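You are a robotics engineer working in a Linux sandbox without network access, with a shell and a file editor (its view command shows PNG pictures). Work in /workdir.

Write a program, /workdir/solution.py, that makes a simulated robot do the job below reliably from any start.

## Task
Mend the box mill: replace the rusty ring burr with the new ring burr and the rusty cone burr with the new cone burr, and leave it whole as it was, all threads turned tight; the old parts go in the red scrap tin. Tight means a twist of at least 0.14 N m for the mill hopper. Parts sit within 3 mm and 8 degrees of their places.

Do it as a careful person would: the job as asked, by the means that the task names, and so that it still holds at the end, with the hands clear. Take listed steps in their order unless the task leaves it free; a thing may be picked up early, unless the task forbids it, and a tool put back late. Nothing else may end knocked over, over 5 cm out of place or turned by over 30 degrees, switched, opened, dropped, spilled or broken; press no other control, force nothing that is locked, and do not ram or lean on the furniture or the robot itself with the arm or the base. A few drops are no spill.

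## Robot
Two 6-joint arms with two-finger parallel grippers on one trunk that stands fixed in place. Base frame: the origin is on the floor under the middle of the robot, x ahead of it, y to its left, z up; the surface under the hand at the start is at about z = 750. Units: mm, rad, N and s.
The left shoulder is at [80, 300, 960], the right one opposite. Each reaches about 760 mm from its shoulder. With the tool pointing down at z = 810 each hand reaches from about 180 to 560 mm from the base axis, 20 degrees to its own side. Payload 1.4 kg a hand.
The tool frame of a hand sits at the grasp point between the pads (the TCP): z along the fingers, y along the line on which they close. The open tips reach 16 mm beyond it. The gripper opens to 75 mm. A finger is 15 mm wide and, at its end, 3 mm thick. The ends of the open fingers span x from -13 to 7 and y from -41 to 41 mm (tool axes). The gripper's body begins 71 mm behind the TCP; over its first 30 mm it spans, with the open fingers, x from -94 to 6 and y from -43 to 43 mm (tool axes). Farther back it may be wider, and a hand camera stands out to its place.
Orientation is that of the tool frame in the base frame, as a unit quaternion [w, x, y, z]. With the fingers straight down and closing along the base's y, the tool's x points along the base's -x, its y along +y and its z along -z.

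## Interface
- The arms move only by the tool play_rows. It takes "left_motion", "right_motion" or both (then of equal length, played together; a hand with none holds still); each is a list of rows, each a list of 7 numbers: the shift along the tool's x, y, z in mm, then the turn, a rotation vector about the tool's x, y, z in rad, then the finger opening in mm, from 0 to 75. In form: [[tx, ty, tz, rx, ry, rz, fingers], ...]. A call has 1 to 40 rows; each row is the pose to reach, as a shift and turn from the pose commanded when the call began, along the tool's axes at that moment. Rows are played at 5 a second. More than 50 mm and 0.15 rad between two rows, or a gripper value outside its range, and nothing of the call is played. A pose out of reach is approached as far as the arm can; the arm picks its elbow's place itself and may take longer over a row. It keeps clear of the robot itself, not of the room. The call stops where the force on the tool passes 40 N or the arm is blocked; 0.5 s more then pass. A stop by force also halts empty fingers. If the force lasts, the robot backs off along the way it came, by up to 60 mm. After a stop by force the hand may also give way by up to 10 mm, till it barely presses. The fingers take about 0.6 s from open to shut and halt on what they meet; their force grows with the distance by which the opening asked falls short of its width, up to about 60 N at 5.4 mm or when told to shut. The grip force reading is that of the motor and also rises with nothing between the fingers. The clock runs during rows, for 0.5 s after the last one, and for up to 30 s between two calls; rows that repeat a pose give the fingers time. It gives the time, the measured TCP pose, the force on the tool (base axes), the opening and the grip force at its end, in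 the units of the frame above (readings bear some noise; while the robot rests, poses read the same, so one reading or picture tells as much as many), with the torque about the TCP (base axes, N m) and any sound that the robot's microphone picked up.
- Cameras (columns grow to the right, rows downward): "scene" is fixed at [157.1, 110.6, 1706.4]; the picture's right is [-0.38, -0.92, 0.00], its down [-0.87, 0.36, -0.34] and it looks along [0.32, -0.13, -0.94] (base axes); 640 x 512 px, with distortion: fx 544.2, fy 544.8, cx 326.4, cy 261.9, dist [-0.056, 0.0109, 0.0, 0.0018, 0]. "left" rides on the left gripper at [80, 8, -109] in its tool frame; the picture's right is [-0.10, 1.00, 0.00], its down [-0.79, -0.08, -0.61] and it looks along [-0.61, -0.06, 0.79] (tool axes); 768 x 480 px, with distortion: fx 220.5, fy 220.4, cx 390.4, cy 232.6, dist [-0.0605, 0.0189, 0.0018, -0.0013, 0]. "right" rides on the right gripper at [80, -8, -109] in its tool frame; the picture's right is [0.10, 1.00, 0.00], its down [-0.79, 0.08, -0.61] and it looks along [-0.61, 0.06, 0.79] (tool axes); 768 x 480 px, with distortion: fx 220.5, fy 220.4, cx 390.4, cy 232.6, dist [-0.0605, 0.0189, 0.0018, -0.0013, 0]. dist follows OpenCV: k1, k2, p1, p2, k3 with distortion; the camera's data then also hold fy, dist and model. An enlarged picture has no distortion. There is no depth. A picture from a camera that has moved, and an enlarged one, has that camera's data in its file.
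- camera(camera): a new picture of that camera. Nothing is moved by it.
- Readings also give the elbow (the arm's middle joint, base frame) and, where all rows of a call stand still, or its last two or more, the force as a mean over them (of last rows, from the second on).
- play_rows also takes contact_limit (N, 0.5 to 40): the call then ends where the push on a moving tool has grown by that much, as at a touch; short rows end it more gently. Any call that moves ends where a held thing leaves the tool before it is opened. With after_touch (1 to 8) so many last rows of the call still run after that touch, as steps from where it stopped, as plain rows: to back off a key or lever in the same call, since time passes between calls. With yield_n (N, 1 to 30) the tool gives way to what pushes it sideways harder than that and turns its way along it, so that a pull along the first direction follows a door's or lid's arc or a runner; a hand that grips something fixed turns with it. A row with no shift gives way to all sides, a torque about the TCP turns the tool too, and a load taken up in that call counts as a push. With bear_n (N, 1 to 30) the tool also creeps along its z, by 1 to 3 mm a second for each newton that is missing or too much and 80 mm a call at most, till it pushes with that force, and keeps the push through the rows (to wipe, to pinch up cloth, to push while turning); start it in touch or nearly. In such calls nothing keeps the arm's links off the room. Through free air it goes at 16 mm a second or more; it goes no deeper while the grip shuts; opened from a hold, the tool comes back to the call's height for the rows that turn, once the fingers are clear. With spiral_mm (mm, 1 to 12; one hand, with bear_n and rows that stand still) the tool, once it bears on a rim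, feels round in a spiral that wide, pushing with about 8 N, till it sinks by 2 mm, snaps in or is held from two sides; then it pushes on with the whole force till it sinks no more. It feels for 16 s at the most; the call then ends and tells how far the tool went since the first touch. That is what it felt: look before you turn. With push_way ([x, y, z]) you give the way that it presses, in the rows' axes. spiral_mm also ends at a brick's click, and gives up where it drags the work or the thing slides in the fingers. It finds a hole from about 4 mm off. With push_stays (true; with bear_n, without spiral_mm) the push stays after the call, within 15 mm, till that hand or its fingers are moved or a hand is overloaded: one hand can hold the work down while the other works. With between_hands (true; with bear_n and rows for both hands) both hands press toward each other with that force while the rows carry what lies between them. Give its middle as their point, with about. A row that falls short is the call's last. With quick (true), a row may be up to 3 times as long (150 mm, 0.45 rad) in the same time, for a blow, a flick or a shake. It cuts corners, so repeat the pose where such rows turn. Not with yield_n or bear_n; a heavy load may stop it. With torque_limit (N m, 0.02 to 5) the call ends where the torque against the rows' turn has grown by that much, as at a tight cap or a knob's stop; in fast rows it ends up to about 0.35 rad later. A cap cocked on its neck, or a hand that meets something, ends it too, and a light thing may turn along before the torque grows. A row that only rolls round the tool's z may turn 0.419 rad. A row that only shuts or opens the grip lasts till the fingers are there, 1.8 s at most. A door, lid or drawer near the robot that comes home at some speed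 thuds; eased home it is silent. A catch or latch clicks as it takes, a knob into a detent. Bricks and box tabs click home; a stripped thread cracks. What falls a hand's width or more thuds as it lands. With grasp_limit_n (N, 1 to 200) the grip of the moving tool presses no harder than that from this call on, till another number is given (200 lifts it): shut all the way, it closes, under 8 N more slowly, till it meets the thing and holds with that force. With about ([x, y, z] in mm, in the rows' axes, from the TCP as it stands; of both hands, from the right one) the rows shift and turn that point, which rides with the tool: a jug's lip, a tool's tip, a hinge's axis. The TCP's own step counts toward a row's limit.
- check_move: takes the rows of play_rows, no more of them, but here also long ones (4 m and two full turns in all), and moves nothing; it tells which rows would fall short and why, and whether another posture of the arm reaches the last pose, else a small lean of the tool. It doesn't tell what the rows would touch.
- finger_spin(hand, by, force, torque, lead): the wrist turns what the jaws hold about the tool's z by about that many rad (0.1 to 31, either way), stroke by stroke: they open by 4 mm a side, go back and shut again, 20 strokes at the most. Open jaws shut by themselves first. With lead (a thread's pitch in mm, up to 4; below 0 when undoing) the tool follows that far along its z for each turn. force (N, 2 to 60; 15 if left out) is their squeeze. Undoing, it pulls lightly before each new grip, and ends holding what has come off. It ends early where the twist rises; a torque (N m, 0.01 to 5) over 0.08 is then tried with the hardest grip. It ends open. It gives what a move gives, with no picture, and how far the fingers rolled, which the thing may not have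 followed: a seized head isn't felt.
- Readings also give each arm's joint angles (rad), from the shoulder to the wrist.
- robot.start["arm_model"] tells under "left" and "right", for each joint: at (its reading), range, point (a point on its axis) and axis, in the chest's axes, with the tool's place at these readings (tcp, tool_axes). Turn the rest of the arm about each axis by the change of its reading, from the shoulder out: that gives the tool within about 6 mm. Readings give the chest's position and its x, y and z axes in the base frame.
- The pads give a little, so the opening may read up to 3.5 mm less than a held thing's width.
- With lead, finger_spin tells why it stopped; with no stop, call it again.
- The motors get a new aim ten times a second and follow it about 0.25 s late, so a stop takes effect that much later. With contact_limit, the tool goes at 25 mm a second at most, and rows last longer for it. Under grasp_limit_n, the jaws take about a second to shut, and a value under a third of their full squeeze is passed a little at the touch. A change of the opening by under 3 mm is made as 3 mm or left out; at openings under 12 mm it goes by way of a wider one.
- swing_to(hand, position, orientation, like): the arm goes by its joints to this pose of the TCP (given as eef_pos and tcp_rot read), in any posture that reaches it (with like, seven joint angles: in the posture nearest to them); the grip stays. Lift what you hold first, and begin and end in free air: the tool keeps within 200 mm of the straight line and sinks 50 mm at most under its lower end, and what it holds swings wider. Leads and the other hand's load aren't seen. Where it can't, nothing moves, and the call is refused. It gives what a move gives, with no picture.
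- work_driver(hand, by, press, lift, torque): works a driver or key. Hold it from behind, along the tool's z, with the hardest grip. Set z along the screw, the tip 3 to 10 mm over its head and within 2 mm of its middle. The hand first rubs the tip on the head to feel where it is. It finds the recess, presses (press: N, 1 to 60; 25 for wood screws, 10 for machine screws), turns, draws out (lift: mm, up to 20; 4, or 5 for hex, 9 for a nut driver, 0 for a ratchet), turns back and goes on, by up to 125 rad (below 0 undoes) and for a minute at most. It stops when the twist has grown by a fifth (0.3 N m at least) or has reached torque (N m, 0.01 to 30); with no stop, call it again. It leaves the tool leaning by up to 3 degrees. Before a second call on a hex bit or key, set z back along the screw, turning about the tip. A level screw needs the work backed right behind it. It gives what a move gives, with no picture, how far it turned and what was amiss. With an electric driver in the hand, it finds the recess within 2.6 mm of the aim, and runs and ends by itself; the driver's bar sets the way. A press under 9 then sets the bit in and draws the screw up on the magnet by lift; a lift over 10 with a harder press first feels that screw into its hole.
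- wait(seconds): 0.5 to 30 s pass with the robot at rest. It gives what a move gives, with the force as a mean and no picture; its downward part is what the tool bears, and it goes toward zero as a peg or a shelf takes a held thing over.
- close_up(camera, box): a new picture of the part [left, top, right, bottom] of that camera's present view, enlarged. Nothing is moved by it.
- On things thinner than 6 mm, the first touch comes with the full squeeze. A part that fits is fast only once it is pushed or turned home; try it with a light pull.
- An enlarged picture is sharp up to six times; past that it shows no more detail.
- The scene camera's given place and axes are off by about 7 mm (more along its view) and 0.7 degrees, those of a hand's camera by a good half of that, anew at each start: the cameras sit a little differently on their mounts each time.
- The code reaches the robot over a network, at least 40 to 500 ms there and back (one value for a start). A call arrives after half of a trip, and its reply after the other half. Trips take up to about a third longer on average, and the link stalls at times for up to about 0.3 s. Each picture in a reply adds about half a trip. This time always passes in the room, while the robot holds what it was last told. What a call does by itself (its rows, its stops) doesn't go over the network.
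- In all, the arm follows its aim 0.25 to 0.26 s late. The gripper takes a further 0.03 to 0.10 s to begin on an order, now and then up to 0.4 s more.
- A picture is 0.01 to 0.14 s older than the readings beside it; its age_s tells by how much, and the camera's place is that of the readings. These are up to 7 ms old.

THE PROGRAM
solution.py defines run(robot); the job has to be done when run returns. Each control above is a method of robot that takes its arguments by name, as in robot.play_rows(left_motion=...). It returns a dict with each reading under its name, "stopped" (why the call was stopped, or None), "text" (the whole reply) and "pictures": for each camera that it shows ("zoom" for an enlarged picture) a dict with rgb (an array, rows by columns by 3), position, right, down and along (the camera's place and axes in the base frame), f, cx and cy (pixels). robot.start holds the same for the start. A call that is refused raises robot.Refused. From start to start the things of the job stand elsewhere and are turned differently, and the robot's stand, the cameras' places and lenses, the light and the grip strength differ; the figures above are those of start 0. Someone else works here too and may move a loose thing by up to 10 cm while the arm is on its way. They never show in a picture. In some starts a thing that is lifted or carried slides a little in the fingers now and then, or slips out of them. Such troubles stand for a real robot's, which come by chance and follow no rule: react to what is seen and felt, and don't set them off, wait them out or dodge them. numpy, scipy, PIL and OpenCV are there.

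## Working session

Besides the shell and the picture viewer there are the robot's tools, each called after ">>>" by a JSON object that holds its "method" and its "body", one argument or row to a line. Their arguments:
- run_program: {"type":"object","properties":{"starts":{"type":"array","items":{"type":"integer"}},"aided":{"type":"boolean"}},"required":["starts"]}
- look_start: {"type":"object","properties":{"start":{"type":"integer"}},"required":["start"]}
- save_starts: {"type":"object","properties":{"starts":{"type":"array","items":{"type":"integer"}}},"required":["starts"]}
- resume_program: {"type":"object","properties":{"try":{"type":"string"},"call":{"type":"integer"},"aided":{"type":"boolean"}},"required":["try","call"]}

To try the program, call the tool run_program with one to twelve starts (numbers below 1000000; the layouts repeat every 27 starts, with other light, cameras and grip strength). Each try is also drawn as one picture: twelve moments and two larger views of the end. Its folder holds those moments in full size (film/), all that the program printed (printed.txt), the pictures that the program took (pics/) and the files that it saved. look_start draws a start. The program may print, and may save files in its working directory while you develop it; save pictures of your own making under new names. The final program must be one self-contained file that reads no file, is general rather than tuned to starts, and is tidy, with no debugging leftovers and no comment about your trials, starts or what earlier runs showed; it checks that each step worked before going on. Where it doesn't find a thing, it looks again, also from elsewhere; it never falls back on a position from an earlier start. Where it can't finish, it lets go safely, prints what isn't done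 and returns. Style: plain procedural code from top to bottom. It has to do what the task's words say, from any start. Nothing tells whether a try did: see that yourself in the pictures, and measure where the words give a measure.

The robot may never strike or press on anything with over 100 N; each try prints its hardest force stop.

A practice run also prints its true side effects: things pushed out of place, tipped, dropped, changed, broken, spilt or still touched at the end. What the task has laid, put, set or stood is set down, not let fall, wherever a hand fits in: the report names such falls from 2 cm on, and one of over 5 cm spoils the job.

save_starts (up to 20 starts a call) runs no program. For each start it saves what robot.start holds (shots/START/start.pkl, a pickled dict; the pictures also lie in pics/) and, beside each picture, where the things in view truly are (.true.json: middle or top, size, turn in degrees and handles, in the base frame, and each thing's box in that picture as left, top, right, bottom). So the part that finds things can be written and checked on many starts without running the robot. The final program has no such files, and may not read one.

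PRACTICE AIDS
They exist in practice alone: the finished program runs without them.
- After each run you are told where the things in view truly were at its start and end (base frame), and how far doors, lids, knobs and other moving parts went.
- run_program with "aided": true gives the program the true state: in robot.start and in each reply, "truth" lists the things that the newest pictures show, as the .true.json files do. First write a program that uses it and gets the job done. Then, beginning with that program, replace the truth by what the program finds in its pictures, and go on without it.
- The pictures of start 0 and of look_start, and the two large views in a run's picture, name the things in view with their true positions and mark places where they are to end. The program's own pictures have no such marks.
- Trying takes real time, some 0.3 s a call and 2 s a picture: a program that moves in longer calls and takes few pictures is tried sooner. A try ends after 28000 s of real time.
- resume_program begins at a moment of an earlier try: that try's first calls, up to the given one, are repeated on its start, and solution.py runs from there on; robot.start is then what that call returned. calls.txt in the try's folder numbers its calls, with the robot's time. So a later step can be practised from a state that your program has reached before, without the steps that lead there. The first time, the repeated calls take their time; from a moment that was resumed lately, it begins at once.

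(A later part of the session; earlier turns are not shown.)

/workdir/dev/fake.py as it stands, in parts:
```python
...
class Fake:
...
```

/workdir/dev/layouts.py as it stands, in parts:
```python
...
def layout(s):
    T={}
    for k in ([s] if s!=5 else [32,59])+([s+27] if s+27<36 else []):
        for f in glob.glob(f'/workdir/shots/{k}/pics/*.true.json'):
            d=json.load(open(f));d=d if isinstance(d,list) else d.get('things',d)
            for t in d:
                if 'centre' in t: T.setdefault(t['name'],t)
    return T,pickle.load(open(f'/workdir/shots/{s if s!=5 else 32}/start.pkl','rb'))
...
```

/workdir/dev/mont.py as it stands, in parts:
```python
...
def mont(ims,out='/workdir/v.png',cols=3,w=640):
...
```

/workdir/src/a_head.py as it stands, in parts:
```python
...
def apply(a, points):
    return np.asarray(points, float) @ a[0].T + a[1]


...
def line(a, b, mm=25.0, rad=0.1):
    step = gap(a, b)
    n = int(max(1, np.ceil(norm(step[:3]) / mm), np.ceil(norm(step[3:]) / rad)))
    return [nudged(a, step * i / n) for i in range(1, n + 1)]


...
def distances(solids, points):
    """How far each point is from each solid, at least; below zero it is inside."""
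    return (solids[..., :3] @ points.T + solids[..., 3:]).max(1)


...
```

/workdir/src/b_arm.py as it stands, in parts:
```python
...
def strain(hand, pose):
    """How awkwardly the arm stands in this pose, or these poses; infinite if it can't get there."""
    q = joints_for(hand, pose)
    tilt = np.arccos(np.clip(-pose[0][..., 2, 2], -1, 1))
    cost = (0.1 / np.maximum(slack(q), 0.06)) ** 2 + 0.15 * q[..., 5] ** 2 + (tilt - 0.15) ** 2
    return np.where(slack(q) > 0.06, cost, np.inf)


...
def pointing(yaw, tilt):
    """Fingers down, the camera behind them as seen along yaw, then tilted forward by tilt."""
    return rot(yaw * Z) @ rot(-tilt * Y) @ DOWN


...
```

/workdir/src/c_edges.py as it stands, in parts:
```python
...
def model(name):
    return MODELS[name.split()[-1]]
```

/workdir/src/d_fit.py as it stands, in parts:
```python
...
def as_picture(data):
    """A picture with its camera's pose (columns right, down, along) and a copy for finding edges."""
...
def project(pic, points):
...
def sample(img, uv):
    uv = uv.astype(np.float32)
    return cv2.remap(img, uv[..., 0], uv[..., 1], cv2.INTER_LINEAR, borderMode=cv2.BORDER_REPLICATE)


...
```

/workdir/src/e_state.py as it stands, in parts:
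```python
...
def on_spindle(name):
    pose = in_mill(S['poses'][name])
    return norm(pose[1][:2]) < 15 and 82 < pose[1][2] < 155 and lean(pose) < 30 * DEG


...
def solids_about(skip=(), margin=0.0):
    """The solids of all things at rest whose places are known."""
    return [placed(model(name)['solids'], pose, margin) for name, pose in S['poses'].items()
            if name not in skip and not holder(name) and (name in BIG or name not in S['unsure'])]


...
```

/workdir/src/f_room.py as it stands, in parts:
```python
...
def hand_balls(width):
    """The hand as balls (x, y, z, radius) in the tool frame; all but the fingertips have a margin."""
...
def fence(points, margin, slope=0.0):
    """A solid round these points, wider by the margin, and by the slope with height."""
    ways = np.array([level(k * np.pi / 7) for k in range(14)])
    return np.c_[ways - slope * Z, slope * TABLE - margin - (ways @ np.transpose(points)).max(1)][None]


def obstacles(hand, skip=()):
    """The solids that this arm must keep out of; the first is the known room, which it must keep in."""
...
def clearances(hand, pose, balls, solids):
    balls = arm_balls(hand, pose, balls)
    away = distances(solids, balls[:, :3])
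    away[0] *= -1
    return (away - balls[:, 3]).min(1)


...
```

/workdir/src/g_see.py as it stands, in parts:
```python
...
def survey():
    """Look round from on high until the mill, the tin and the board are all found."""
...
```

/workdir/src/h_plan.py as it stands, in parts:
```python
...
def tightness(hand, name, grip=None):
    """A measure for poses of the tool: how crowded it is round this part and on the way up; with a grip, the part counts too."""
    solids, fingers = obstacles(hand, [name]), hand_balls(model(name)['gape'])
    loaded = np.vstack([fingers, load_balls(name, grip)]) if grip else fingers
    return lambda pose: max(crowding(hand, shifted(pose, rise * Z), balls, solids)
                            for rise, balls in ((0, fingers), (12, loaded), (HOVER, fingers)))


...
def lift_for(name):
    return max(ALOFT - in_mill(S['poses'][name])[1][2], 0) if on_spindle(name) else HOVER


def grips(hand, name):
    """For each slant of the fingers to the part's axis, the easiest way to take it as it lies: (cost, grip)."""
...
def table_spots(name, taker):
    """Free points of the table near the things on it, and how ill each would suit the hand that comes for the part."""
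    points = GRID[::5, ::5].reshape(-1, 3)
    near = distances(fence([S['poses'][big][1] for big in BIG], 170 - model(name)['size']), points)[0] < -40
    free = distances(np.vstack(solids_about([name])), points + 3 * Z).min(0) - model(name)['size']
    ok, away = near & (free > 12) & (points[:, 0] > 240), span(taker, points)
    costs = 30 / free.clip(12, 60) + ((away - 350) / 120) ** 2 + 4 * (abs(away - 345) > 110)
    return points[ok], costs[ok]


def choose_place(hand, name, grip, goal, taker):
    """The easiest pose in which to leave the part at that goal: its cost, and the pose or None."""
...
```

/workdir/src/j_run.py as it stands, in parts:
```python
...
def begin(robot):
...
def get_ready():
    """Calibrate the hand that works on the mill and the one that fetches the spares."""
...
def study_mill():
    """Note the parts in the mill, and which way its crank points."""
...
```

```bash
cd /workdir; cat src/i_work.py src/j_run.py
```

```text
# ---------------------------------------------------------------- moving parts

SQUEEZE = 55


def descend(hand, name, goal):
    """Lower the open fingers round a part and shut them."""
    glide(hand, goal, 10)
    if norm(gap(tool(hand), goal)[:3]) < 8:
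        settle(hand, goal, 1)
        set_fingers(hand, 0, grasp_limit_n=SQUEEZE)
    if abs(opening(hand) - model(name)['width']) > 3:
        S['unsure'].add(name)
        raise Trouble('the fingers missed the %s' % name)


def let_go(hand, name):
    S['held'].pop(hand, None)
    set_fingers(hand, model(name)['gape'])
    glide(hand, shifted(tool(hand), HOVER * Z), 12)


def take(hand, name, grip):
    """Pick a part up and lift it clear."""
    S['fingers'][hand] = float(model(name)['gape'])
    goal = chain(S['poses'][name], inverse(grip))
    back = HOVER * unit(Z - goal[0][2, 1] * goal[0][:, 1])
    for _ in range(3):
        travel(hand, shifted(goal, back))
        sight(hand, 'mill' if on_spindle(name) else name, 20)
        aimed, goal = goal, chain(S['poses'][name], inverse(grip))
        if strain(hand, goal) == np.inf or tightness(hand, name)(shifted(goal, 2 * Z)) == np.inf:
            raise Trouble('the %s lies otherwise than it seemed' % name)
        if norm(gap(aimed, goal)[:3]) < 5:
            break
    rise = lift_for(name)
    descend(hand, name, goal)
    dbg_truth('shut', hand, name)
    S['held'][hand] = name, chain(inverse(tool(hand)), S['poses'][name])
    lifted = shifted(tool(hand), rise * Z)
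    glide(hand, lifted, 8)
    settle(hand, lifted, 2)
    see_held(hand)


def set_down(hand, name, pose, goal):
    """Stand the held part on the table or in the tin."""
    travel(hand, chain(shifted(pose, HOVER * Z), inverse(S['held'][hand][1])))
    if goal == 'tin':
        spot = chain(inverse(S['poses']['tin']), pose)
        sight(hand, 'tin', 20)
        pose = chain(S['poses']['tin'], spot)
    see_held(hand)
    grip = S['held'][hand][1]
    down = chain(pose, inverse(grip))
    if strain(hand, down) == np.inf or tightness(hand, name, grip)(shifted(down, 2 * Z)) == np.inf:
        raise Trouble('there is no room for the %s as it is held' % name)
    glide(hand, shifted(down, 8 * Z), 10)
    settle(hand, shifted(down, 8 * Z), 1.5)
    glide(hand, shifted(down, -3 * Z), 3)
    dbg_truth('down', hand, name)
    if norm(gap(tool(hand), down)[:3]) > 8:
        raise Trouble('something is in the way of the %s' % name)
    let_go(hand, name)
    tilt = min(model(name)['tilts'], key=lambda tilt: abs(tilt * DEG - lean(pose))) * DEG
    R = rot((tilt - lean(pose)) * unit(np.cross(Z, pose[0][:, 2]))) @ pose[0]
    S['poses'][name] = resting(name, R, middle(name, pose) * [1, 1, 0] + (TABLE + 4 * (goal == 'tin')) * Z)
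    sight(hand, name, 15)
    dbg_truth('left', hand, name)


def fit_in(hand, name, pose):
    """Lower the held part over the spindle to its place in the mill, and let go of it there."""
    shape, R = model(name), in_mill(pose)[0]
    outward = S['poses']['mill'][0].T @ level(bearing(hand, pose[1]))

    def at(height, out=0.0):
        return chain(chain(S['poses']['mill'], (R, height * Z + out * outward)), inverse(S['held'][hand][1]))

    def sunk_to(height, out, mm, within):
        glide(hand, at(height, out), mm)
        dbg_truth('sunk', hand, name)
        return in_mill(S['poses'][name])[1][2] < height + within

    travel(hand, at(ALOFT))
    sight(hand, 'mill', 20)
    see_held(hand)
    if choose_place(hand, name, S['held'][hand][1], 'mill', hand)[1] is None:
        raise Trouble('the %s has shifted in the fingers' % name)
    S['heard'] = ''
    for out in (0, 0, 1, -1, 2, -2):
        settle(hand, at(max(in_mill(S['poses'][name])[1][2], shape['mouth'] + 10)), 1.5)
        glide(hand, at(shape['mouth'] + 10), 10)
        sight(hand, 'mill', 5)
        see_held(hand)
        settle(hand, at(shape['mouth'] + 6, out), 0.5)
        dbg_truth('over', hand, name)
        if sunk_to(shape['mouth'] - 10.5, out, 3, 5) and (shape['mouth'] - shape['home'] < 11 or sunk_to(shape['home'] - 2, 0, 6, 5)):
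            break
    else:
        raise Trouble('the %s does not go in' % name)
    if name == 'crank':
        snap_on(hand)
    let_go(hand, name)
    S['poses'][name] = chain(S['poses']['mill'], (R, shape['home'] * Z))
    sight(hand, 'mill', 5)
    sight(hand, name, 5)
    dbg_truth('left', hand, name)


def snap_on(hand):
    """Push the crank home, then ease off."""
    for force in (27, 34):
        if 'snap' not in S['heard']:
            press(hand, force, 12)
    for _ in range(2):
        press(hand, 1, 10)


def arrived(name, aim):
    pose = S['poses'][name]
    if holder(name):
        return False
    if aim == 'tin':
        return outside('tin', middle(name)) < -5 and middle(name)[2] < TABLE + 32
    if aim == 'table':
        return pose[1][2] < TABLE + 25 and lean(pose) < 10 * DEG and abs(span(S['worker'], pose[1]) - 345) < 135
    R, foot = in_mill(pose)
    if name == 'crank' and ('snap' not in S['heard'] or norm(rotvec(R @ S['crank turn'].T)) > 6 * DEG):
        return False
    return norm(foot - model(name)['home'] * Z) < 2.5 and lean((R, foot)) < 5 * DEG


def bring(name, aim):
    """Get a part to its aim, by way of the table where one grip or one hand won't do."""
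    for _ in range(5):
        if name in S['unsure']:
            search(name)
        if arrived(name, aim):
            return
        if not holder(name):
            hand, grip, _, _ = plan(name, aim)
            take(hand, name, grip)
        hand, _, goal, pose = plan(name, aim)
        if goal == 'mill':
            fit_in(hand, name, pose)
        else:
            set_down(hand, name, pose, goal)
    raise Trouble('the %s does not get there' % name)


# ---------------------------------------------------------------- the hopper's thread

def circle_hopper(hand, angle, step=0.13, **options):
    """Swing the tool round the mill's axis, along the thread; gives how far it went and whether it was stopped."""
    start, foot = tool(hand), S['poses']['mill'][1]
    poses = [shifted(turned(start, rot(a * Z), foot), a / (2 * np.pi) * PITCH * Z)
             for a in np.linspace(0, angle, int(abs(angle) / step) + 2)[1:]]
    stopped = follow(hand, poses, **options)['stopped']
    return angle + wrap(gap(start, tool(hand))[5] - angle) if abs(angle) > 3 else gap(start, tool(hand))[5], stopped


def grip_hopper(hand, start, back):
    """Take the hopper at the start of a stroke: from afar, or by opening and swinging back."""
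    if back:
        set_fingers(hand, 75)
        circle_hopper(hand, back)
        sight(hand, 'mill', 5)
    else:
        S['fingers'][hand] = 75.0
        for _ in range(2):
            travel(hand, shifted(chain(S['poses']['mill'], start), HOVER * Z))
            sight(hand, 'mill', 20)
    descend(hand, 'hopper', chain(S['poses']['mill'], start))


def note_thread(angle):
    S['thread'] = angle
    rise = np.clip(angle - THREAD, -THREAD, 0) / (2 * np.pi) * PITCH
    S['poses']['hopper'] = chain(S['poses']['mill'], shifted(IDENTITY, (MODELS['hopper']['home'] + rise) * Z))


def unscrew_hopper():
    """Turn the hopper off its thread, until it follows a light pull."""
    hand, went = S['worker'], 0
    start, stroke = hopper_stroke(hand, 1)
    while S['thread'] < 2 * THREAD:
        grip_hopper(hand, start, -went)
        went, _ = circle_hopper(hand, np.clip(THREAD + 0.7 - S['thread'], 1, stroke))
        note_thread(S['thread'] + went)
        dbg_truth('turned', hand, 'hopper')
        if S['thread'] > THREAD + 0.3:
            here = tool(hand)
            glide(hand, shifted(here, 10 * Z), 3)
            risen = tool(hand)[1][2] - here[1][2]
            dbg_truth('pulled %.1f' % risen, hand, 'hopper')
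            glide(hand, shifted(tool(hand), -10 * Z), 3)
            if risen > 5:
                note_thread(THREAD)
                let_go(hand, 'hopper')
                return
    raise Trouble('the hopper does not come free')


def tighten_hopper():
    """Turn the hopper down until it twice withstands a twist well over the one asked for."""
    hand, went, stops = S['worker'], 0, 0
    start, stroke = hopper_stroke(hand, -1)
    while stops < 2:
        if S['thread'] < -np.pi:
            raise Trouble('the hopper does not get tight')
        grip_hopper(hand, start, went)
        went, mill = 0, S['poses']['mill']
        while stops < 2 and went < stroke - 0.35:
            far = S['thread'] > 1.2 and not stops
            angle = min(stroke - went, S['thread'] - 0.8 if far else 0.5)
            turn, stopped = circle_hopper(hand, -angle, 0.13 if far else 0.04, torque_limit=0.35)
            went, stops = went - turn, stops + 1 if stopped else 0
            note_thread(S['thread'] + turn)
            dbg_truth('turned %.2f %s' % (turn, stopped), hand, 'hopper')
            if not far:
                sight(hand, 'mill', 5)
                if abs(gap(mill, S['poses']['mill'])[5]) > 4 * DEG:
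                    stops = 2
    let_go(hand, 'hopper')
    sight(hand, 'mill', 5)
    sight(hand, 'hopper', 5)
    left = (in_mill(S['poses']['hopper'])[1][2] - MODELS['ring']['home']) / PITCH * 2 * np.pi
    dbg('left', left)
    if left > 0.55 * THREAD:
        note_thread(min(left, THREAD))
        raise Trouble('the hopper is stuck high on its thread')
    note_thread(0)


# ---------------------------------------------------------------- the job

def begin(robot):
    S.clear()
    S.update(robot=robot, now=robot.start, busy='left', heard='', thread=0, held={}, poses={}, calibrated=[],
             unsure={*BIG, 'new ring', 'new cone'}, views={}, mount={}, offsets={}, fingers={})
    S['mount score'] = dict.fromkeys(SIDE, 0.4)
    for hand in SIDE:
        S['offsets'][hand], S['fingers'][hand] = np.zeros(6), 75.0
        S['views'][hand] = as_picture(robot.start['pictures'][hand])
        S['mount'][hand] = chain(inverse(tool(hand)), S['views'][hand]['pose'])


def get_ready():
    """Calibrate the hand that works on the mill and the one that fetches the spares."""
    S['worker'] = nearest_hand(middle('mill'), SIDE)
    for name in ('mill', 'board'):
        hand = nearest_hand(middle(name), SIDE)
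        if hand not in S['calibrated']:
            calibrate(hand, name)
    inspect('tin')
    S['poses'].update({'new ring': S['poses']['board'], 'new cone': S['poses']['board']})


def study_mill():
    """Note the parts in the mill, and which way its crank points."""
    hand = S['worker']
    look_at(hand, apply(S['poses']['mill'], 130 * Z), 110)
    sight(hand, 'mill', 20)
    hub = chain(S['poses']['mill'], shifted(IDENTITY, MODELS['crank']['home'] * Z))
    pic = close_up(hand, hub[1], 90, BIG)
    guesses = [(hub[0] @ rot(yaw * DEG * Z), hub[1]) for yaw in range(0, 360, 3)]
    score, pose = match(pic, crank_edges, guesses, 3, 0.8, (1.5, (0.5, 0.5, 3)))
    dbg_fit('study', 'crank', pic, score, hub, pose)
    if score < MODELS['crank']['sure']:
        raise Trouble('the crank is not to be seen')
    S['crank turn'] = rot(heading(in_mill(pose)[0][:, 0]) * Z)
    S['poses']['crank'] = hub[0] @ S['crank turn'], hub[1]
    for name in ('rusty ring', 'rusty cone'):
        S['poses'][name] = chain(S['poses']['mill'], shifted(IDENTITY, model(name)['home'] * Z))
    note_thread(0)


def fit_hopper():
    if S['thread'] <= -np.pi:
        unscrew_hopper()
    if S['thread'] >= THREAD:
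        bring('hopper', 'mill')
    tighten_hopper()


def withdraw():
    """After a mishap: open fingers that hold no load, and go straight up until all is clear."""
    hand = S['busy']
    if hand not in S['held'] and not S['fingers'][hand]:
        set_fingers(hand, min(opening(hand) + 22, 75))
    height = tool(hand)[1][2] + HOVER
    if 'mill' in S['poses'] and norm(in_mill(tool(hand))[1][:2]) < 70:
        height = TABLE + ALOFT + HOVER
    if tool(hand)[1][2] < TABLE + ALOFT + HOVER - 10:
        goal = raised(hand, tool(hand), height)
        glide(hand, goal, 10)
        settle(hand, goal, 3)


def persist(step, *arguments):
    """Try a step until it has worked, or too often; tells which."""
    for attempt in range(6):
        try:
            if attempt:
                withdraw()
            survey()
            step(*arguments)
            return True
        except Trouble as trouble:
            print('Trouble:', trouble)
    return False


def unload():
    """Set down whatever is still held."""
    for hand, (name, grip) in list(S['held'].items()):
        _, _, goal, pose = plan(name, 'table')
        set_down(hand, name, pose, goal)


def stand_back():
    for hand in SIDE:
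        travel(hand, lookout(hand))


JOB = (('find the things', get_ready),
       ('find the crank', study_mill),
       ('set the new ring burr ready', bring, 'new ring', 'table'),
       ('set the new cone burr ready', bring, 'new cone', 'table'),
       ('take the crank off', bring, 'crank', 'table'),
       ('unscrew the hopper', unscrew_hopper),
       ('take the hopper off', bring, 'hopper', 'table'),
       ('put the rusty cone burr in the tin', bring, 'rusty cone', 'tin'),
       ('put the rusty ring burr in the tin', bring, 'rusty ring', 'tin'),
       ('fit the new ring burr', bring, 'new ring', 'mill'),
       ('fit the new cone burr', bring, 'new cone', 'mill'),
       ('screw the hopper on tight', fit_hopper),
       ('push the crank on', bring, 'crank', 'mill'))


def run(robot):
    begin(robot)
    for done, (_, *step) in enumerate(JOB):
        dbg('=====', _, S['now']['time_s'])
        if not persist(*step):
            print('Not done:', '; '.join(what for what, *_ in JOB[done:]))
            break
    else:
        print('The mill is mended and the old burrs are in the tin.')
    S['unsure'].clear()
    persist(unload)
    persist(stand_back)
```

```bash
cd /workdir; cat dev/core.py dev/harness.py dev/fake.py dev/layouts.py dev/runs.py dev/mont.py
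```

```text
import glob as _g,os as _o,time as _t
for _f in sorted(_g.glob('/workdir/src/*.py')):
    if not _o.path.basename(_f).startswith('z'): exec(compile(open(_f).read(),_f,'exec'))
np.set_printoptions(precision=2,suppress=True,linewidth=220)
SAVE=[True]
def draw(pic,shape,pose,img=None,col=(0,255,0)):
    im=np.ascontiguousarray(pic['rgb']).copy() if img is None else img
    for u,v in outline(pic,shape,pose)[1]: cv2.circle(im,(int(u*16),int(v*16)),14,col,-1,cv2.LINE_AA,4)
    return im
def _n(): return getattr(S['robot'],'n',0)
def dbg(*a):
    print('[%d]'%_n(),*[np.round(x,2) if isinstance(x,(float,np.floating,np.ndarray)) else x for x in a])
    if a[0]=='=====' and SAVE[0]: keep('s%03d'%_n())
TRUE={'mill':'box mill','tin':'red scrap tin','board':'spares board','crank':'mill crank','hopper':'mill hopper'}
def true(name): return getattr(S['robot'],'truth',{}).get(TRUE.get(name,name+' burr'))
def dbg_fit(tag,name,pic,score,guess,found):
    dbg(' ',tag,name,score,'moved',np.round(gap(guess,found)*[1,1,1,57.3,57.3,57.3],1),'at',np.round(found[1],1))
    if SAVE[0]:
        import pickle
        _o.makedirs('fits',exist_ok=True);f='fits/%03d_%s_%s'%(_n(),tag,name.replace(' ','_'))
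        cv2.imwrite(f+'.jpg',draw(pic,model(name)['edges'],found)[...,::-1])
        pickle.dump(({k:v for k,v in pic.items() if k not in('img','rgb')},guess,found,score,{k:v for k,v in S.items() if k not in('robot','now','views')},dict(getattr(S['robot'],'truth',{}))),open(f+'.pkl','wb'))
def dbg_truth(tag,hand,name):
    P=S['poses'][name];t=true(name);r=S['now'];o=''
    if 'mill' in S['poses'] and norm(in_mill(P)[1][:2])<20:
        a=bearing(hand,P[1]);d=rot(-a*Z)@S['poses']['mill'][0]@in_mill(P)[1];o='in mill %s lean %.1f'%(np.round(d,1),lean(in_mill(P))/DEG)
        m=true('mill');o+=' | mill %s y%s'%(m['centre'],m['yaw']) if m else ''
    else: o='middle %s lean %.0f'%(np.round(middle(name),1),lean(P)/DEG)
    if t: o+=' | true %s y%s t%s'%(t['centre'],t['yaw'],t['tilt'])
    dbg('   ',tag,name,o,'F',r.get(hand+'_contact_force'),'w',opening(hand))
def dbg_plan(name,cost,hand,grip,goal,pose):
    f=lambda T:'%s tilt %.0f q %s'%(np.round(T[1]),np.arccos(-T[0][2,2])/DEG,np.round(joints_for(hand,T)[2:],2))
    dbg('PLAN',name,hand,'->',goal,cost,'slant %.0f'%(np.arccos(-grip[0][2,2])/DEG),'| from',f(chain(S['poses'][name],inverse(grip))),'| to',f(chain(pose,inverse(grip))),'lean %.0f'%(lean(pose)/DEG))
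def keep(name):
    import pickle
    _o.makedirs('states',exist_ok=True);pickle.dump({k:v for k,v in S.items() if k not in('robot','now','views')}|{'views':{h:{k:(np.zeros(v.shape,np.uint8) if k=='rgb' else v) for k,v in p.items() if k!='img'} for h,p in S['views'].items()}},open('states/'+name+'.pkl','wb'))
def restore(robot,path):
    import pickle
    S.clear();S.update(pickle.load(open(path,'rb')));S['robot']=robot;S['now']=robot.start
import pickle,sys,time,numpy as np
np.set_printoptions(precision=2,suppress=True,linewidth=200)
class Logged:
    def __init__(s,robot,quiet=True):
        s.r=robot;s.start=robot.start;s.Refused=robot.Refused;s.n=0
        s.f=open('log.pkl','wb');pickle.dump(('start',{},robot.start),s.f);s.truth={}
        s.note(robot.start)
        if quiet: sys.stdout=open('out.txt','w',buffering=1)
    def note(s,r):
        for t in r.get('truth',[]):
            if 'centre' in t: s.truth[t['name']]=t
    def __getattr__(s,name):
        def f(**k):
            s.n+=1
            r=getattr(s.r,name)(**k);s.note(r)
            r2=dict(r);r2['pictures']={c:{a:b for a,b in p.items() if a!='rgb'} for c,p in r.get('pictures',{}).items()}
            pickle.dump((name,k,r2),s.f);s.f.flush()
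            ex=[l for l in r['text'].split('\n') if not l.startswith(('left_','right_','chest','time_s','left joints','right joints','taken','truth')) and 'an f, cx' not in l]
            if ex and name!='check_move': print(f'   [{s.n}] {name}>',' | '.join(ex)[:400])
            return r
        return f
import sys,time,io,contextlib; sys.path.insert(0,'/workdir/dev')
import core
from core import *
from layouts import layout
SAVE[0]=False
class Fake:
    Refused=KeyError
    def __init__(s,k,cone_turn=0):
        T,st=layout(k);s.n=0;s.t=0;s.T=T
        if 'red scrap tin' not in T: T['red scrap tin']=dict(centre=[500,110,764],yaw=30)
        tp=lambda n:(rot(T[n]['yaw']*DEG*Z),np.array([*T[n]['centre'][:2],750.]))
        s.P={'mill':tp('box mill'),'tin':tp('red scrap tin'),'board':tp('spares board')}
        for n,z in(('rusty ring',85),('rusty cone',85),('hopper',85),('crank',141)): s.P[n]=shifted(s.P['mill'],z*Z)
        for n in('new ring','new cone'):
            t=T[n+' burr'];c=np.array(t['centre'],float);tilt=t['tilt']*DEG
            if t['tilt']==0: s.P[n]=np.eye(3),np.array([c[0],c[1],766.]);continue
            if t['tilt']<60:
                l=apply(inverse(s.P['board']),c);k_=int(abs(l[1])-45>abs(l[0])-70);yaw=heading(s.P['board'][0][:,k_]*np.sign(l[k_]))
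            else: yaw=bearing('right',c)+cone_turn*DEG;tilt=(96.3 if n=='new cone' else 90)*DEG
            s.P[n]=resting(n,rot(yaw*Z)@rot(tilt*Y),np.array([c[0],c[1],750.]))
        s.q={h:np.delete(np.array(st[h+'_joint angles']),2) for h in SIDE};s.w={h:75. for h in SIDE};s.held={};s.thread=0
        s.start={**st,**s.reply()};s.worst={}
    def reply(s,**k):
        r=dict(stopped=None,time_s=round(s.t,1))
        for h in SIDE: r.update({h+'_joint angles':np.insert(s.q[h],2,0),h+'_eef_pos':forward(h,s.q[h])[1],h+'_grip_width':s.w[h]})
        return {**r,**k}
    def play_rows(s,**k):
        s.n+=1;h='left' if 'left_motion' in k else 'right';rows=np.array(k[h+'_motion']);T0=last=forward(h,s.q[h]);s.t+=.2*len(rows)+.9;out={}
        assert len(rows)<=40
        for r in rows:
            T=chain(T0,(rot(r[3:6]),r[:3]));g=gap(last,T);assert norm(g[:3])<=50 and norm(g[3:])<=.15,g
            if s.held.get(h,[0])[0]=='hopper' and 85<=s.P['hopper'][1][2]-750<89.5 and abs(g[5])>.01 and r[6]==0:
                if s.thread+g[5]<0: out['stopped']='torque';break
                s.thread=min(s.thread+g[5],THREAD)
            last=T;q=joints_for(h,T);assert slack(q)>-.1,q;s.q[h]=q
            if h in s.held: s.P[s.held[h][0]]=chain(T,s.held[h][1])
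            b=s.T.get('shallow washing basket')
            if b:
                B=arm_balls(h,T,hand_balls(s.w[h]));d=(distances(placed(faces([block((-193,193),(-140,140),(0,70))]),(rot(b['yaw']*DEG*Z),np.array([*b['centre'][:2],750.]))),B[:,:3])[0]-B[:,3]).min()
                s.worst['basket']=min(s.worst.get('basket',1e9),round(d))
        w=rows[-1,6]
        if w==0 and h not in s.held:
            n=min((n for n in s.P if n not in BIG),key=lambda n:min(norm(apply(s.P[n],hh*Z)-apply(last,d*Z)) for hh,d in model(n)['holds']))
            s.held[h]=n,chain(inverse(last),s.P[n]);s.w[h]=model(n)['width']
        elif w>0:
            if h in s.held:
                n,_=s.held.pop(h);P=s.P[n]
                if norm((P[1]-s.P['mill'][1])[:2])<10: s.P[n]=P[0],s.P['mill'][1]+Z*(85+s.thread/np.pi if n=='hopper' else model(n)['home'])
                else:
                    tilt=min(model(n)['tilts'],key=lambda t:abs(t*DEG-lean(P)))*DEG
                    s.P[n]=resting(n,rot((tilt-lean(P))*unit(np.cross(Z,P[0][:,2])))@P[0],middle(n,P)*[1,1,0]+(750+4*(outside('tin',P[1])<0))*Z)
            s.w[h]=w
        if k.get('bear_n',0)>20: out['heard']='snap'
        return s.reply(**out)
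    def camera(s,camera): s.n+=1;return dict(pictures=s.start['pictures'])
def R(): return S['robot']
def pic(): R().n+=1;R().t+=.6;R().pics=getattr(R(),'pics',0)+1
def f_measure(hand,name,*a,**k):
    pic();P=R().P[name]
    if name not in BIG and name!='crank' and name in S['poses']: P=between(S['poses'][name][0][:,2],P[0][:,2])@S['poses'][name][0],P[1]
    return .9,P
core.measure=core.measure_roughly=f_measure
core.see_held=lambda hand:pic()
core.measure_mount=lambda hand:S['mount score'].update({hand:.8})
core.spot=lambda hand,wide,name:note(name,R().P[name]) if hand=='right' else None
core.candidates=lambda name,pics,centre:[R().P[name]]
core.close_up=lambda *a,**k:pic()
core.match=lambda *a,**k:(.9,R().P['crank'])
core.dbg_fit=lambda *a:None
if __name__=='__main__':
    for a in sys.argv[2:]:
        k,turn=(list(map(int,a.split(':')))+[0])[:2];r=Fake(k,turn);t0=time.time();buf=io.StringIO()
        with contextlib.redirect_stdout(buf):
            try: core.run(r)
            except Exception:
                import traceback;traceback.print_exc(file=sys.stdout)
        L=buf.getvalue().split('\n');open(f'/tmp/fake_{a}.txt','w').write(buf.getvalue())
        print('#####',a,'calls',r.n,'pics',getattr(r,'pics',0),'t %.0f'%r.t,'cpu %.0f'%(time.time()-t0),r.worst,'plans',sum('PLAN' in l for l in L),flush=True)
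        if sys.argv[1]=='v': print(buf.getvalue())
        else:
            for l in L:
                if re_ok:=any(w in l for w in(('PLAN','stroke') if sys.argv[1]=='p' else ())+('Trouble','Not done','Error','File')): print('  ',l[:230],flush=True)
import json,glob,pickle,numpy as np
def layout(s):
    T={}
    for k in ([s] if s!=5 else [32,59])+([s+27] if s+27<36 else []):
        for f in glob.glob(f'/workdir/shots/{k}/pics/*.true.json'):
            d=json.load(open(f));d=d if isinstance(d,list) else d.get('things',d)
            for t in d:
                if 'centre' in t: T.setdefault(t['name'],t)
    return T,pickle.load(open(f'/workdir/shots/{s if s!=5 else 32}/start.pkl','rb'))
if __name__=='__main__':
    for s in range(27):
        T,_=layout(s);print(s,[n for n in('box mill','red scrap tin','spares board','new ring burr','new cone burr') if n not in T],{n:(t['centre'],t['size'],t['yaw']) for n,t in T.items() if 'basket' in n})
    T,_=layout(6);print(T['new cone burr'],T['new ring burr'])
import pickle,glob,numpy as np
from PIL import Image
def folder(n,s=None): return sorted(glob.glob(f'/workdir/runs/{int(n):03d}_start'+('*' if s is None else str(s))))[0]
def load(n,s=None,rgb=True):
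    d=folder(n,s);L=[]
    with open(d+'/log.pkl','rb') as f:
        while True:
            try: L.append(pickle.load(f))
            except EOFError: break
    fs=[f for f in sorted(glob.glob(d+'/pics/*.png')) if '/000_' not in f]
    fs.sort(key=lambda f:int(f.split('/')[-1].split('_')[0]))
    P=[p for nm,k,r in L[1:] for p in r['pictures'].values()]
    for p,f in zip(P[::-1],fs[::-1]):
        p['file']=f
        if rgb: p['rgb']=np.array(Image.open(f).convert('RGB'))
    return L
import sys,glob,numpy as np
from PIL import Image
def mont(ims,out='/workdir/v.png',cols=3,w=640):
    L=[]
    for im in ims:
        if isinstance(im,str): im=Image.open(im).convert('RGB')
        else: im=Image.fromarray(np.ascontiguousarray(im))
        L.append(im.resize((w,int(round(im.height*w/im.width))),Image.LANCZOS))
    h=max(i.height for i in L);rows=(len(L)+cols-1)//cols
    M=Image.new('RGB',(w*min(cols,len(L)),h*rows))
    for i,im in enumerate(L): M.paste(im,(w*(i%cols),h*(i//cols)))
    M.save(out)
if __name__=='__main__':
    run=sorted(glob.glob(f'/workdir/runs/{int(sys.argv[1]):03d}_*'))[0]
    fs=[f for f in sorted(glob.glob(run+'/pics/*.png')) if '/000_' not in f]
    idx=eval(sys.argv[2]) if len(sys.argv)>2 else range(len(fs))
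    print(len(fs))
    mont([fs[i] for i in idx],cols=int(sys.argv[3]) if len(sys.argv)>3 else 3,w=int(sys.argv[4]) if len(sys.argv)>4 else 640)
```

```bash
cd /workdir; export OMP_NUM_THREADS=1; cat > /tmp/t1.py <<'E'
import sys; sys.path.insert(0,'/workdir/dev')
from fake import *
r=Fake(0); begin(r); survey(); get_ready(); study_mill()
h=S['worker']
g=grips(h,'crank'); print(len(g))
print(lift_for('crank'), on_spindle('crank'))
pose=S['poses']['crank']; tight=tightness(h,'crank')
R=pose[0]@pointing(0,0.2); T=(R,apply(pose,11.5*Z)-10*R[:,2])
print(strain(h,T),tight(T), clearances(h,T,hand_balls(40),obstacles(h,['crank'])), list(S['poses']))
p,c=table_spots('crank',h); print(len(p),c.min() if len(p) else None)
for c,gr in sorted(g,key=lambda w:w[0])[:3]:
    print(c,choose_place(h,'crank',gr,'table',h))
E
time python3 /tmp/t1.py | tail -20
```

```text
[17] travel right [ 416.35 -216.74  888.71] rise 0 margin 30 rows 12
[19] offsets right [ 0. -0.  0. -0. -0. -0.] miss 0.0 [ 488. -200.  750.]
[19] travel right [ 478.03 -228.08  905.01] rise 0 margin 30 rows 12
[21] offsets right [-0. -0.  0. -0. -0. -0.] miss 0.0 [ 488. -200.  750.]
[21] travel right [ 350. -300. 1000.] rise 0 margin 30 rows 16
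[22] travel left [499.4   44.43 912.91] rise 0 margin 30 rows 13
[24] travel left [434.38 228.82 985.49] rise 0 margin 30 rows 10
210
26.0 True
1.1670810691580196 0.5543444962965531 [ 80.29 145.8  208.92  69.92 495.36 369.23  65.8   52.5   16.46 141.8  124.24 141.44 124.24 201.59 264.73  40.8   42.8   26.8   10.8 ] ['mill', 'tin', 'board', 'new ring', 'new cone', 'crank', 'rusty ring', 'rusty cone', 'hopper']
16 0.9423299562569236
0.6509210485695467 (np.float64(1.8676846719752398), (array([[-1., -0., -0.],
       [ 0., -1.,  0.],
       [ 0., -0.,  1.]]), array([430.,  80., 750.])))
0.6595780422678236 (np.float64(1.8464078405990434), (array([[-1., -0., -0.],
       [ 0., -1.,  0.],
       [ 0., -0.,  1.]]), array([430.,  80., 750.])))
0.6733564261322184 (np.float64(1.9173618399735273), (array([[-1., -0., -0.],
       [ 0., -1., -0.],
       [-0.,  0.,  1.]]), array([430.,  80., 750.])))
real	0m3.466s
user	0m3.344s
sys	0m0.084s
```

View /workdir/start0/pics/000_scene.png

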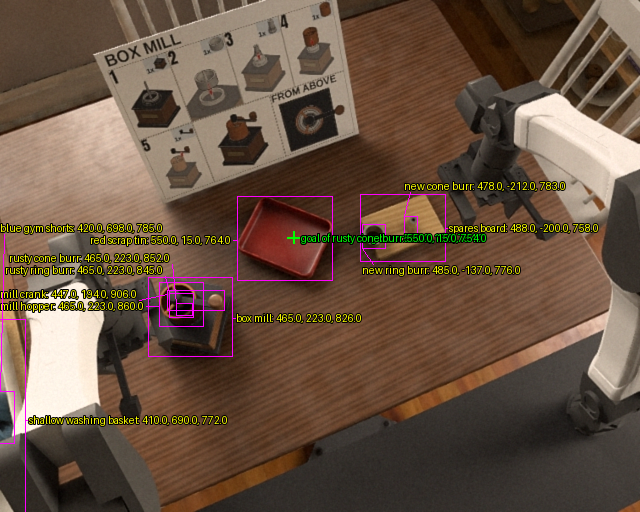

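```bash
cd /workdir; export OMP_NUM_THREADS=1; cat > /tmp/t2.py <<'E'
import sys; sys.path.insert(0,'/workdir/dev')
from layouts import *
for s in range(27):
    T,_=layout(s)
    print(s,' | '.join('%s %s y%s'%(n.split()[-1] if 'burr' not in n else n.split()[1],[int(v) for v in t['centre'][:2]],int(t['yaw'])) for n,t in T.items() if n.split()[-1] not in ('crank','hopper') and 'rusty' not in n))
print(layout(0)[0].keys())
E
python3 /tmp/t2.py
```

```text
Traceback (most recent call last):
  File "/tmp/t2.py", line 5, in <module>
    print(s,' | '.join('%s %s y%s'%(n.split()[-1] if 'burr' not in n else n.split()[1],[int(v) for v in t['centre'][:2]],int(t['yaw'])) for n,t in T.items() if n.split()[-1] not in ('crank','hopper') and 'rusty' not in n))
            ~~~~~~~~~~^^^^^^^^^^^^^^^^^^^^^^^^^^^^^^^^^^^^^^^^^^^^^^^^^^^^^^^^^^^^^^^^^^^^^^^^^^^^^^^^^^^^^^^^^^^^^^^^^^^^^^^^^^^^^^^^^^^^^^^^^^^^^^^^^^^^^^^^^^^^^^^^^^^^^^^^^^^^^^^^^^^^^^^^^^^^^^^^^^^^^^^^^^^^^^^^^^^^^^^
  File "/tmp/t2.py", line 5, in <genexpr>
    print(s,' | '.join('%s %s y%s'%(n.split()[-1] if 'burr' not in n else n.split()[1],[int(v) for v in t['centre'][:2]],int(t['yaw'])) for n,t in T.items() if n.split()[-1] not in ('crank','hopper') and 'rusty' not in n))
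                                                                                                                             ~^^^^^^^
KeyError: 'yaw'
```

```bash
cd /workdir; export OMP_NUM_THREADS=1; cat > /tmp/t2.py <<'E'
import sys; sys.path.insert(0,'/workdir/dev')
from layouts import *
for s in range(27):
    T,_=layout(s)
    print(s,' | '.join('%s %s y%s'%(n.split()[-1] if 'burr' not in n else n.split()[1],[int(v) for v in t['centre'][:2]],int(t.get('yaw',0))) for n,t in T.items() if n.split()[-1] in ('mill','tin','board','basket')))
print(layout(0)[0].keys())
E
python3 /tmp/t2.py
```

```text
0 mill [465, 223] y-122 | board [488, -200] y-90 | tin [550, 15] y44 | basket [410, 690] y0
1 mill [482, 287] y-77 | board [488, -150] y-90 | basket [410, 740] y0 | tin [489, 39] y-172
2 mill [522, 373] y-119 | board [538, -100] y-90 | basket [460, 790] y0
3 mill [549, 174] y-145 | board [488, -250] y-90 | tin [442, -61] y54 | basket [410, 640] y0
4 mill [416, -60] y-176 | tin [303, -266] y-166 | board [168, -451] y-135 | basket [742, 233] y-45
5 mill [485, 301] y-141 | board [488, -150] y-90 | tin [567, 96] y91
6 mill [456, 351] y-76 | board [488, -150] y-90 | basket [410, 740] y0 | tin [482, 36] y113
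7 mill [443, 236] y-76 | board [488, -200] y-90 | tin [456, -26] y165 | basket [410, 690] y0
8 mill [479, -53] y-128 | board [310, -380] y-135 | tin [542, -258] y6
9 mill [431, 229] y-53 | board [438, -200] y-90 | tin [468, 2] y37 | basket [360, 690] y0
10 mill [487, 251] y-78 | board [538, -200] y-90 | tin [621, -3] y-97 | basket [460, 690] y0
11 mill [453, 400] y-135 | board [488, -100] y-90 | basket [410, 790] y0 | tin [499, 91] y172
12 mill [485, 191] y-68 | board [488, -250] y-90 | tin [484, -16] y36 | basket [410, 640] y0
13 mill [384, 156] y-42 | board [488, -200] y-90 | tin [477, -25] y-5 | basket [410, 690] y0
14 mill [512, 204] y-64 | board [488, -250] y-90 | basket [410, 640] y0 | tin [561, -1] y-39
15 mill [444, 193] y-92 | board [538, -150] y-90 | tin [613, 92] y50
16 mill [454, 183] y-97 | board [488, -250] y-90 | tin [550, -51] y-48 | basket [410, 640] y0
17 mill [496, 222] y-135 | board [538, -200] y-90 | tin [499, 17] y19 | basket [460, 690] y0
18 mill [403, 236] y-117 | board [488, -150] y-90 | tin [468, 44] y-180
19 mill [478, 259] y-127 | board [488, -250] y-90 | basket [410, 640] y0 | tin [467, -70] y81
20 mill [491, 297] y-81 | board [488, -150] y-90 | basket [410, 740] y0 | tin [475, 41] y-131
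21 mill [463, 177] y-62 | board [488, -200] y-90 | tin [538, -17] y-2 | basket [410, 690] y0
22 mill [495, 255] y-114 | board [438, -250] y-90 | basket [360, 640] y0 | tin [402, 8] y-126
23 mill [460, 259] y-55 | board [538, -100] y-90 | basket [460, 790] y0 | tin [621, 61] y180
24 mill [518, 244] y-68 | board [538, -200] y-90 | tin [618, 27] y-81 | basket [460, 690] y0
25 mill [450, 246] y-109 | board [438, -250] y-90 | tin [404, -26] y34 | basket [360, 640] y0
26 mill [482, 234] y-123 | board [438, -200] y-90 | tin [410, 13] y-153 | basket [360, 690] y0
dict_keys(['box mill', 'new ring burr', 'new cone burr', 'mill hopper', 'mill crank', 'rusty ring burr', 'rusty cone burr', 'spares board', 'red scrap tin', 'shallow washing basket', 'blue gym shorts'])
```

```bash
cd /workdir; export OMP_NUM_THREADS=1; cat > /tmp/t3.py <<'E'
import sys; sys.path.insert(0,'/workdir/dev')
from core import *
from layouts import *
from mont import mont
ims=[]
for s in (0,4,8,13,22,10):
    T,st=layout(s);p=as_picture(st['pictures']['scene'])
    G=np.dstack([*np.mgrid[900:-100:-2,800:-800:-2],np.full((500,800),750.)])
    im=sample(p['rgb'],project(p,G.reshape(-1,3)).reshape(500,800,2)).copy()
    for x in range(0,900,100): cv2.line(im,(0,(900-x)//2),(800,(900-x)//2),(0,255,0) if x==200 else (90,90,90),1)
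    for y in range(-700,800,100): cv2.line(im,((800-y)//2,0),((800-y)//2,500),(0,255,0) if y==0 else (90,90,90),1)
    ims.append(im)
mont(ims,cols=3,w=640)
E
python3 /tmp/t3.py
```

```text
(no output)
```

View /workdir/v.png

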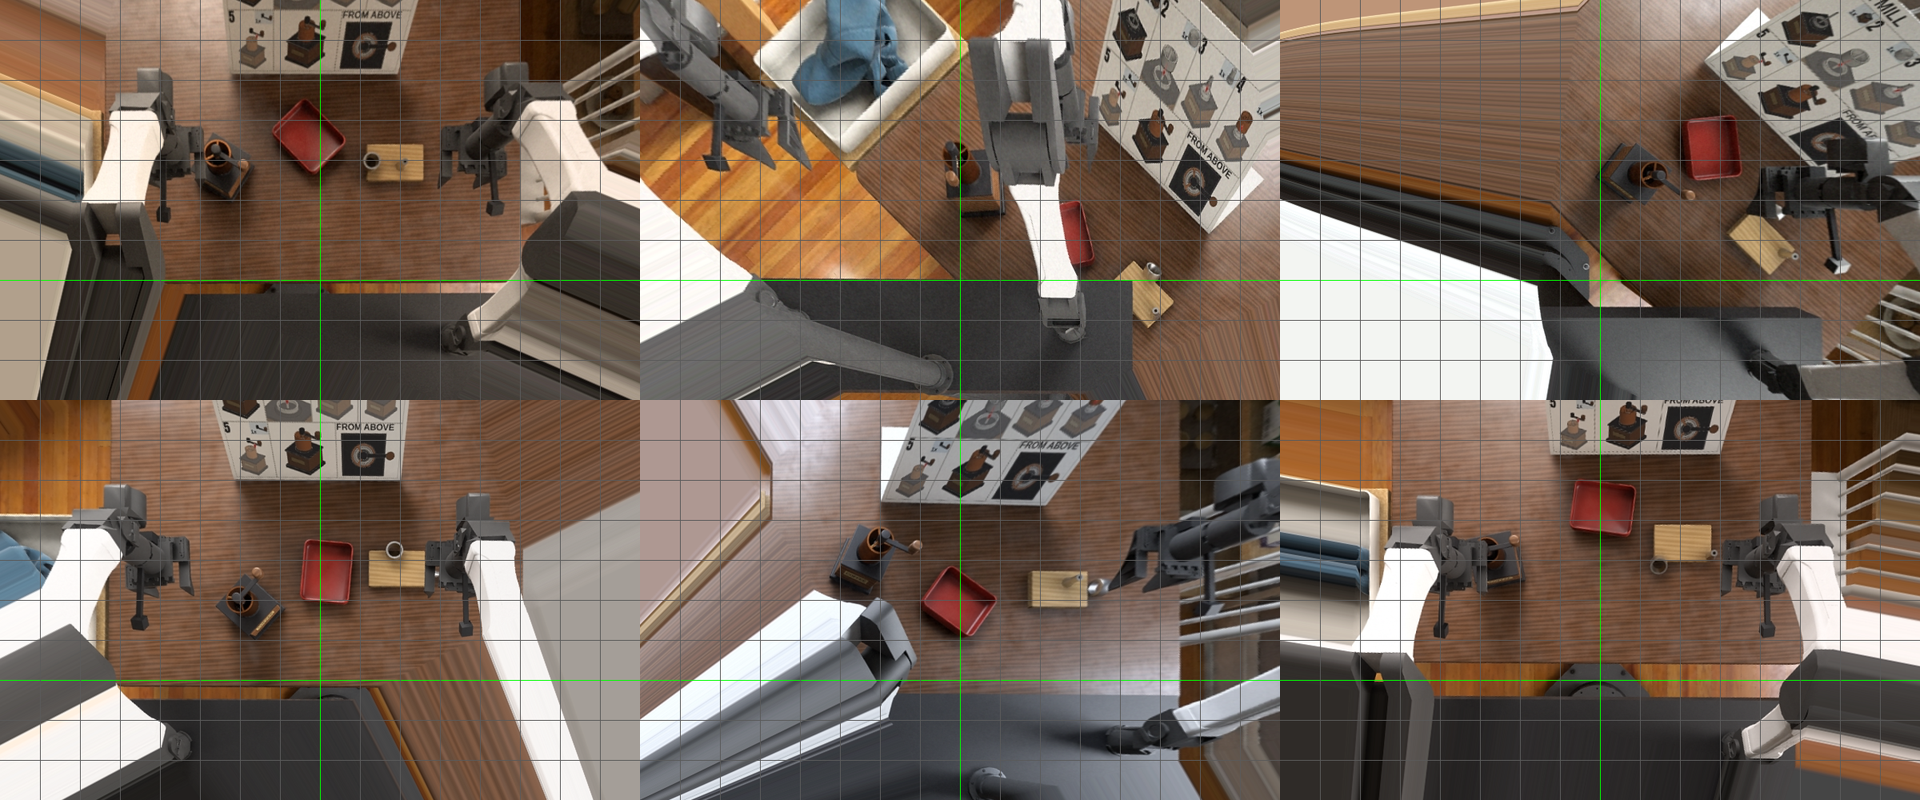

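```bash
cd /workdir; export OMP_NUM_THREADS=1; python3 - <<'E'
import re
p='src/h_plan.py';s=open(p).read()
s=s.replace("""    near = distances(fence([S['poses'][big][1] for big in BIG], 170 - model(name)['size']), points)[0] < -40
    free = distances(np.vstack(solids_about([name])), points + 3 * Z).min(0) - model(name)['size']
""","""    near = distances(fence([S['poses'][big][1] for big in BIG], 180 - model(name)['size']), points)[0] < 0
    free = distances(np.vstack(solids_about([name])), points + 3 * Z).min(0) - min(model(name)['size'], 32)
""")
open(p,'w').write(s)
E
time python3 dev/fake.py p 0 4 22
```

```text
##### 0 calls 132 pics 45 t 221 cpu 73 {'basket': 131} plans 6
   [38] PLAN new ring right -> table 1.25 slant 15 | from [ 483. -138.  793.] tilt 15 q [ 1.48  0.62  1.53 -0.15] | to [319.  58. 777.] tilt 15 q [ 1.57  0.54  1.54 -0.1 ] lean 0
   [44] PLAN new ring right -> table 0.83 slant 15 | from [ 483. -138.  833.] tilt 15 q [ 1.42  0.74  1.53 -0.15] | to [319.  58. 777.] tilt 15 q [ 1.57  0.54  1.54 -0.1 ] lean 0
   [61] PLAN new cone right -> table 1.39 slant 10 | from [ 476. -212.  806.] tilt 10 q [1.5  0.73 1.58 0.03] | to [319. -42. 790.] tilt 10 q [ 1.86  0.54  1.53 -0.25] lean 0
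   [67] PLAN new cone right -> table 1.25 slant 10 | from [ 476. -212.  846.] tilt 10 q [1.43 0.85 1.58 0.03] | to [319. -42. 790.] tilt 10 q [ 1.86  0.54  1.53 -0.25] lean 0
   [74] PLAN crank left -> table 2.41 slant 10 | from [463. 222. 912.] tilt 10 q [1.35 1.07 1.65 0.48] | to [359. 329. 771.] tilt 10 q [2.2  0.38 1.69 0.74] lean 0
   [81] PLAN crank left -> table 1.75 slant 10 | from [463. 222. 938.] tilt 10 q [1.26 1.17 1.65 0.48] | to [359. 329. 771.] tilt 10 q [2.2  0.38 1.69 0.74] lean 0
   [88] stroke 100 10
   Trouble: the fingers missed the hopper
   [96] stroke 100 10
   Trouble: the fingers missed the hopper
   [103] stroke 100 10
   Trouble: the fingers missed the hopper
   [110] stroke 100 10
   Trouble: the fingers missed the hopper
   [117] stroke 100 10
   Trouble: the fingers missed the hopper
   [124] stroke 100 10
   Trouble: the fingers missed the hopper
   Not done: unscrew the hopper; take the hopper off; put the rusty cone burr in the tin; put the rusty ring burr in the tin; fit the new ring burr; fit the new cone burr; screw the hopper on tight; push the crank on
   Trouble: the left arm finds no clear way
##### 4 calls 57 pics 21 t 112 cpu 17 {'basket': 81} plans 2
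   [28] PLAN new ring right -> table 2.76 slant 45 | from [ 221. -482.  787.] tilt 4 q [ 2.33  0.45  1.57 -0.05] | to [259.  -4. 779.] tilt 35 q [ 2.38 -0.16  1.29 -0.42] lean 10
   [34] PLAN new ring right -> table 1.57 slant 45 | from [ 221. -482.  827.] tilt 4 q [ 2.27  0.62  1.57 -0.05] | to [259.  -4. 779.] tilt 35 q [ 2.38 -0.16  1.29 -0.42] lean 10
   Trouble: no hand can move the new cone
   Trouble: no hand can move the new cone
   Trouble: no hand can move the new cone
   Trouble: no hand can move the new cone
   Trouble: no hand can move the new cone
   Trouble: no hand can move the new cone
   Not done: set the new cone burr ready; take the crank off; unscrew the hopper; take the hopper off; put the rusty cone burr in the tin; put the rusty ring burr in the tin; fit the new ring burr; fit the new cone burr; screw the ho
##### 22 calls 111 pics 39 t 199 cpu 61 {'basket': 41} plans 8
   [38] PLAN new ring right -> side 7.49 slant 115 | from [ 443. -344.  780.] tilt 27 q [ 2.09  0.12  1.38 -0.01] | to [ 302. -125.  781.] tilt 15 q [2.18 0.63 1.82 1.86] lean 100
   [44] PLAN new ring right -> side 5.49 slant 115 | from [ 443. -344.  820.] tilt 27 q [ 2.05  0.27  1.38 -0.01] | to [ 302. -125.  781.] tilt 15 q [2.18 0.63 1.82 1.86] lean 100
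   [51] PLAN new ring right -> table 2.75 slant 60 | from [ 304. -132.  780.] tilt 30 q [2.24 0.44 1.05 1.39] | to [317. 154. 777.] tilt 50 q [ 1.91 -0.39  1.58  0.01] lean 10
   [57] PLAN new ring right -> table 1.9 slant 60 | from [ 304. -132.  820.] tilt 30 q [2.22 0.59 1.05 1.39] | to [317. 154. 777.] tilt 50 q [ 1.91 -0.39  1.58  0.01] lean 10
   [75] PLAN new cone right -> table 1.07 slant 10 | from [ 451. -266.  806.] tilt 10 q [1.7  0.64 1.59 0.08] | to [260.  58. 790.] tilt 10 q [ 1.62  0.64  1.52 -0.32] lean 0
   [81] PLAN new cone right -> table 0.93 slant 10 | from [ 451. -266.  846.] tilt 10 q [1.63 0.78 1.59 0.08] | to [260.  58. 790.] tilt 10 q [ 1.62  0.64  1.52 -0.32] lean 0
   [88] PLAN crank left -> table 2.53 slant 10 | from [493. 254. 912.] tilt 10 q [1.17 1.14 1.66 0.54] | to [399. 369. 771.] tilt 10 q [1.99 0.46 1.68 0.64] lean 0
   [95] PLAN crank left -> table 1.78 slant 10 | from [493. 254. 938.] tilt 10 q [1.07 1.25 1.66 0.54] | to [399. 369. 771.] tilt 10 q [1.99 0.46 1.68 0.64] lean 0
   [102] stroke 100 10
   Trouble: the fingers missed the hopper
   [110] stroke 100 10
   Trouble: the left arm finds no clear way
   [110] stroke 100 10
   Trouble: the left arm finds no clear way
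   [110] stroke 100 10
   Trouble: the left arm finds no clear way
   [110] stroke 100 10
   Trouble: the left arm finds no clear way
   [110] stroke 100 10
   Trouble: the left arm finds no clear way
   Not done: unscrew the hopper; take the hopper off; put the rusty cone burr in the tin; put the rusty ring burr in the tin; fit the new ring burr; fit the new cone burr; screw the hopper on tight; push the crank on
real	2m31.433s
user	2m30.983s
sys	0m0.416s
```

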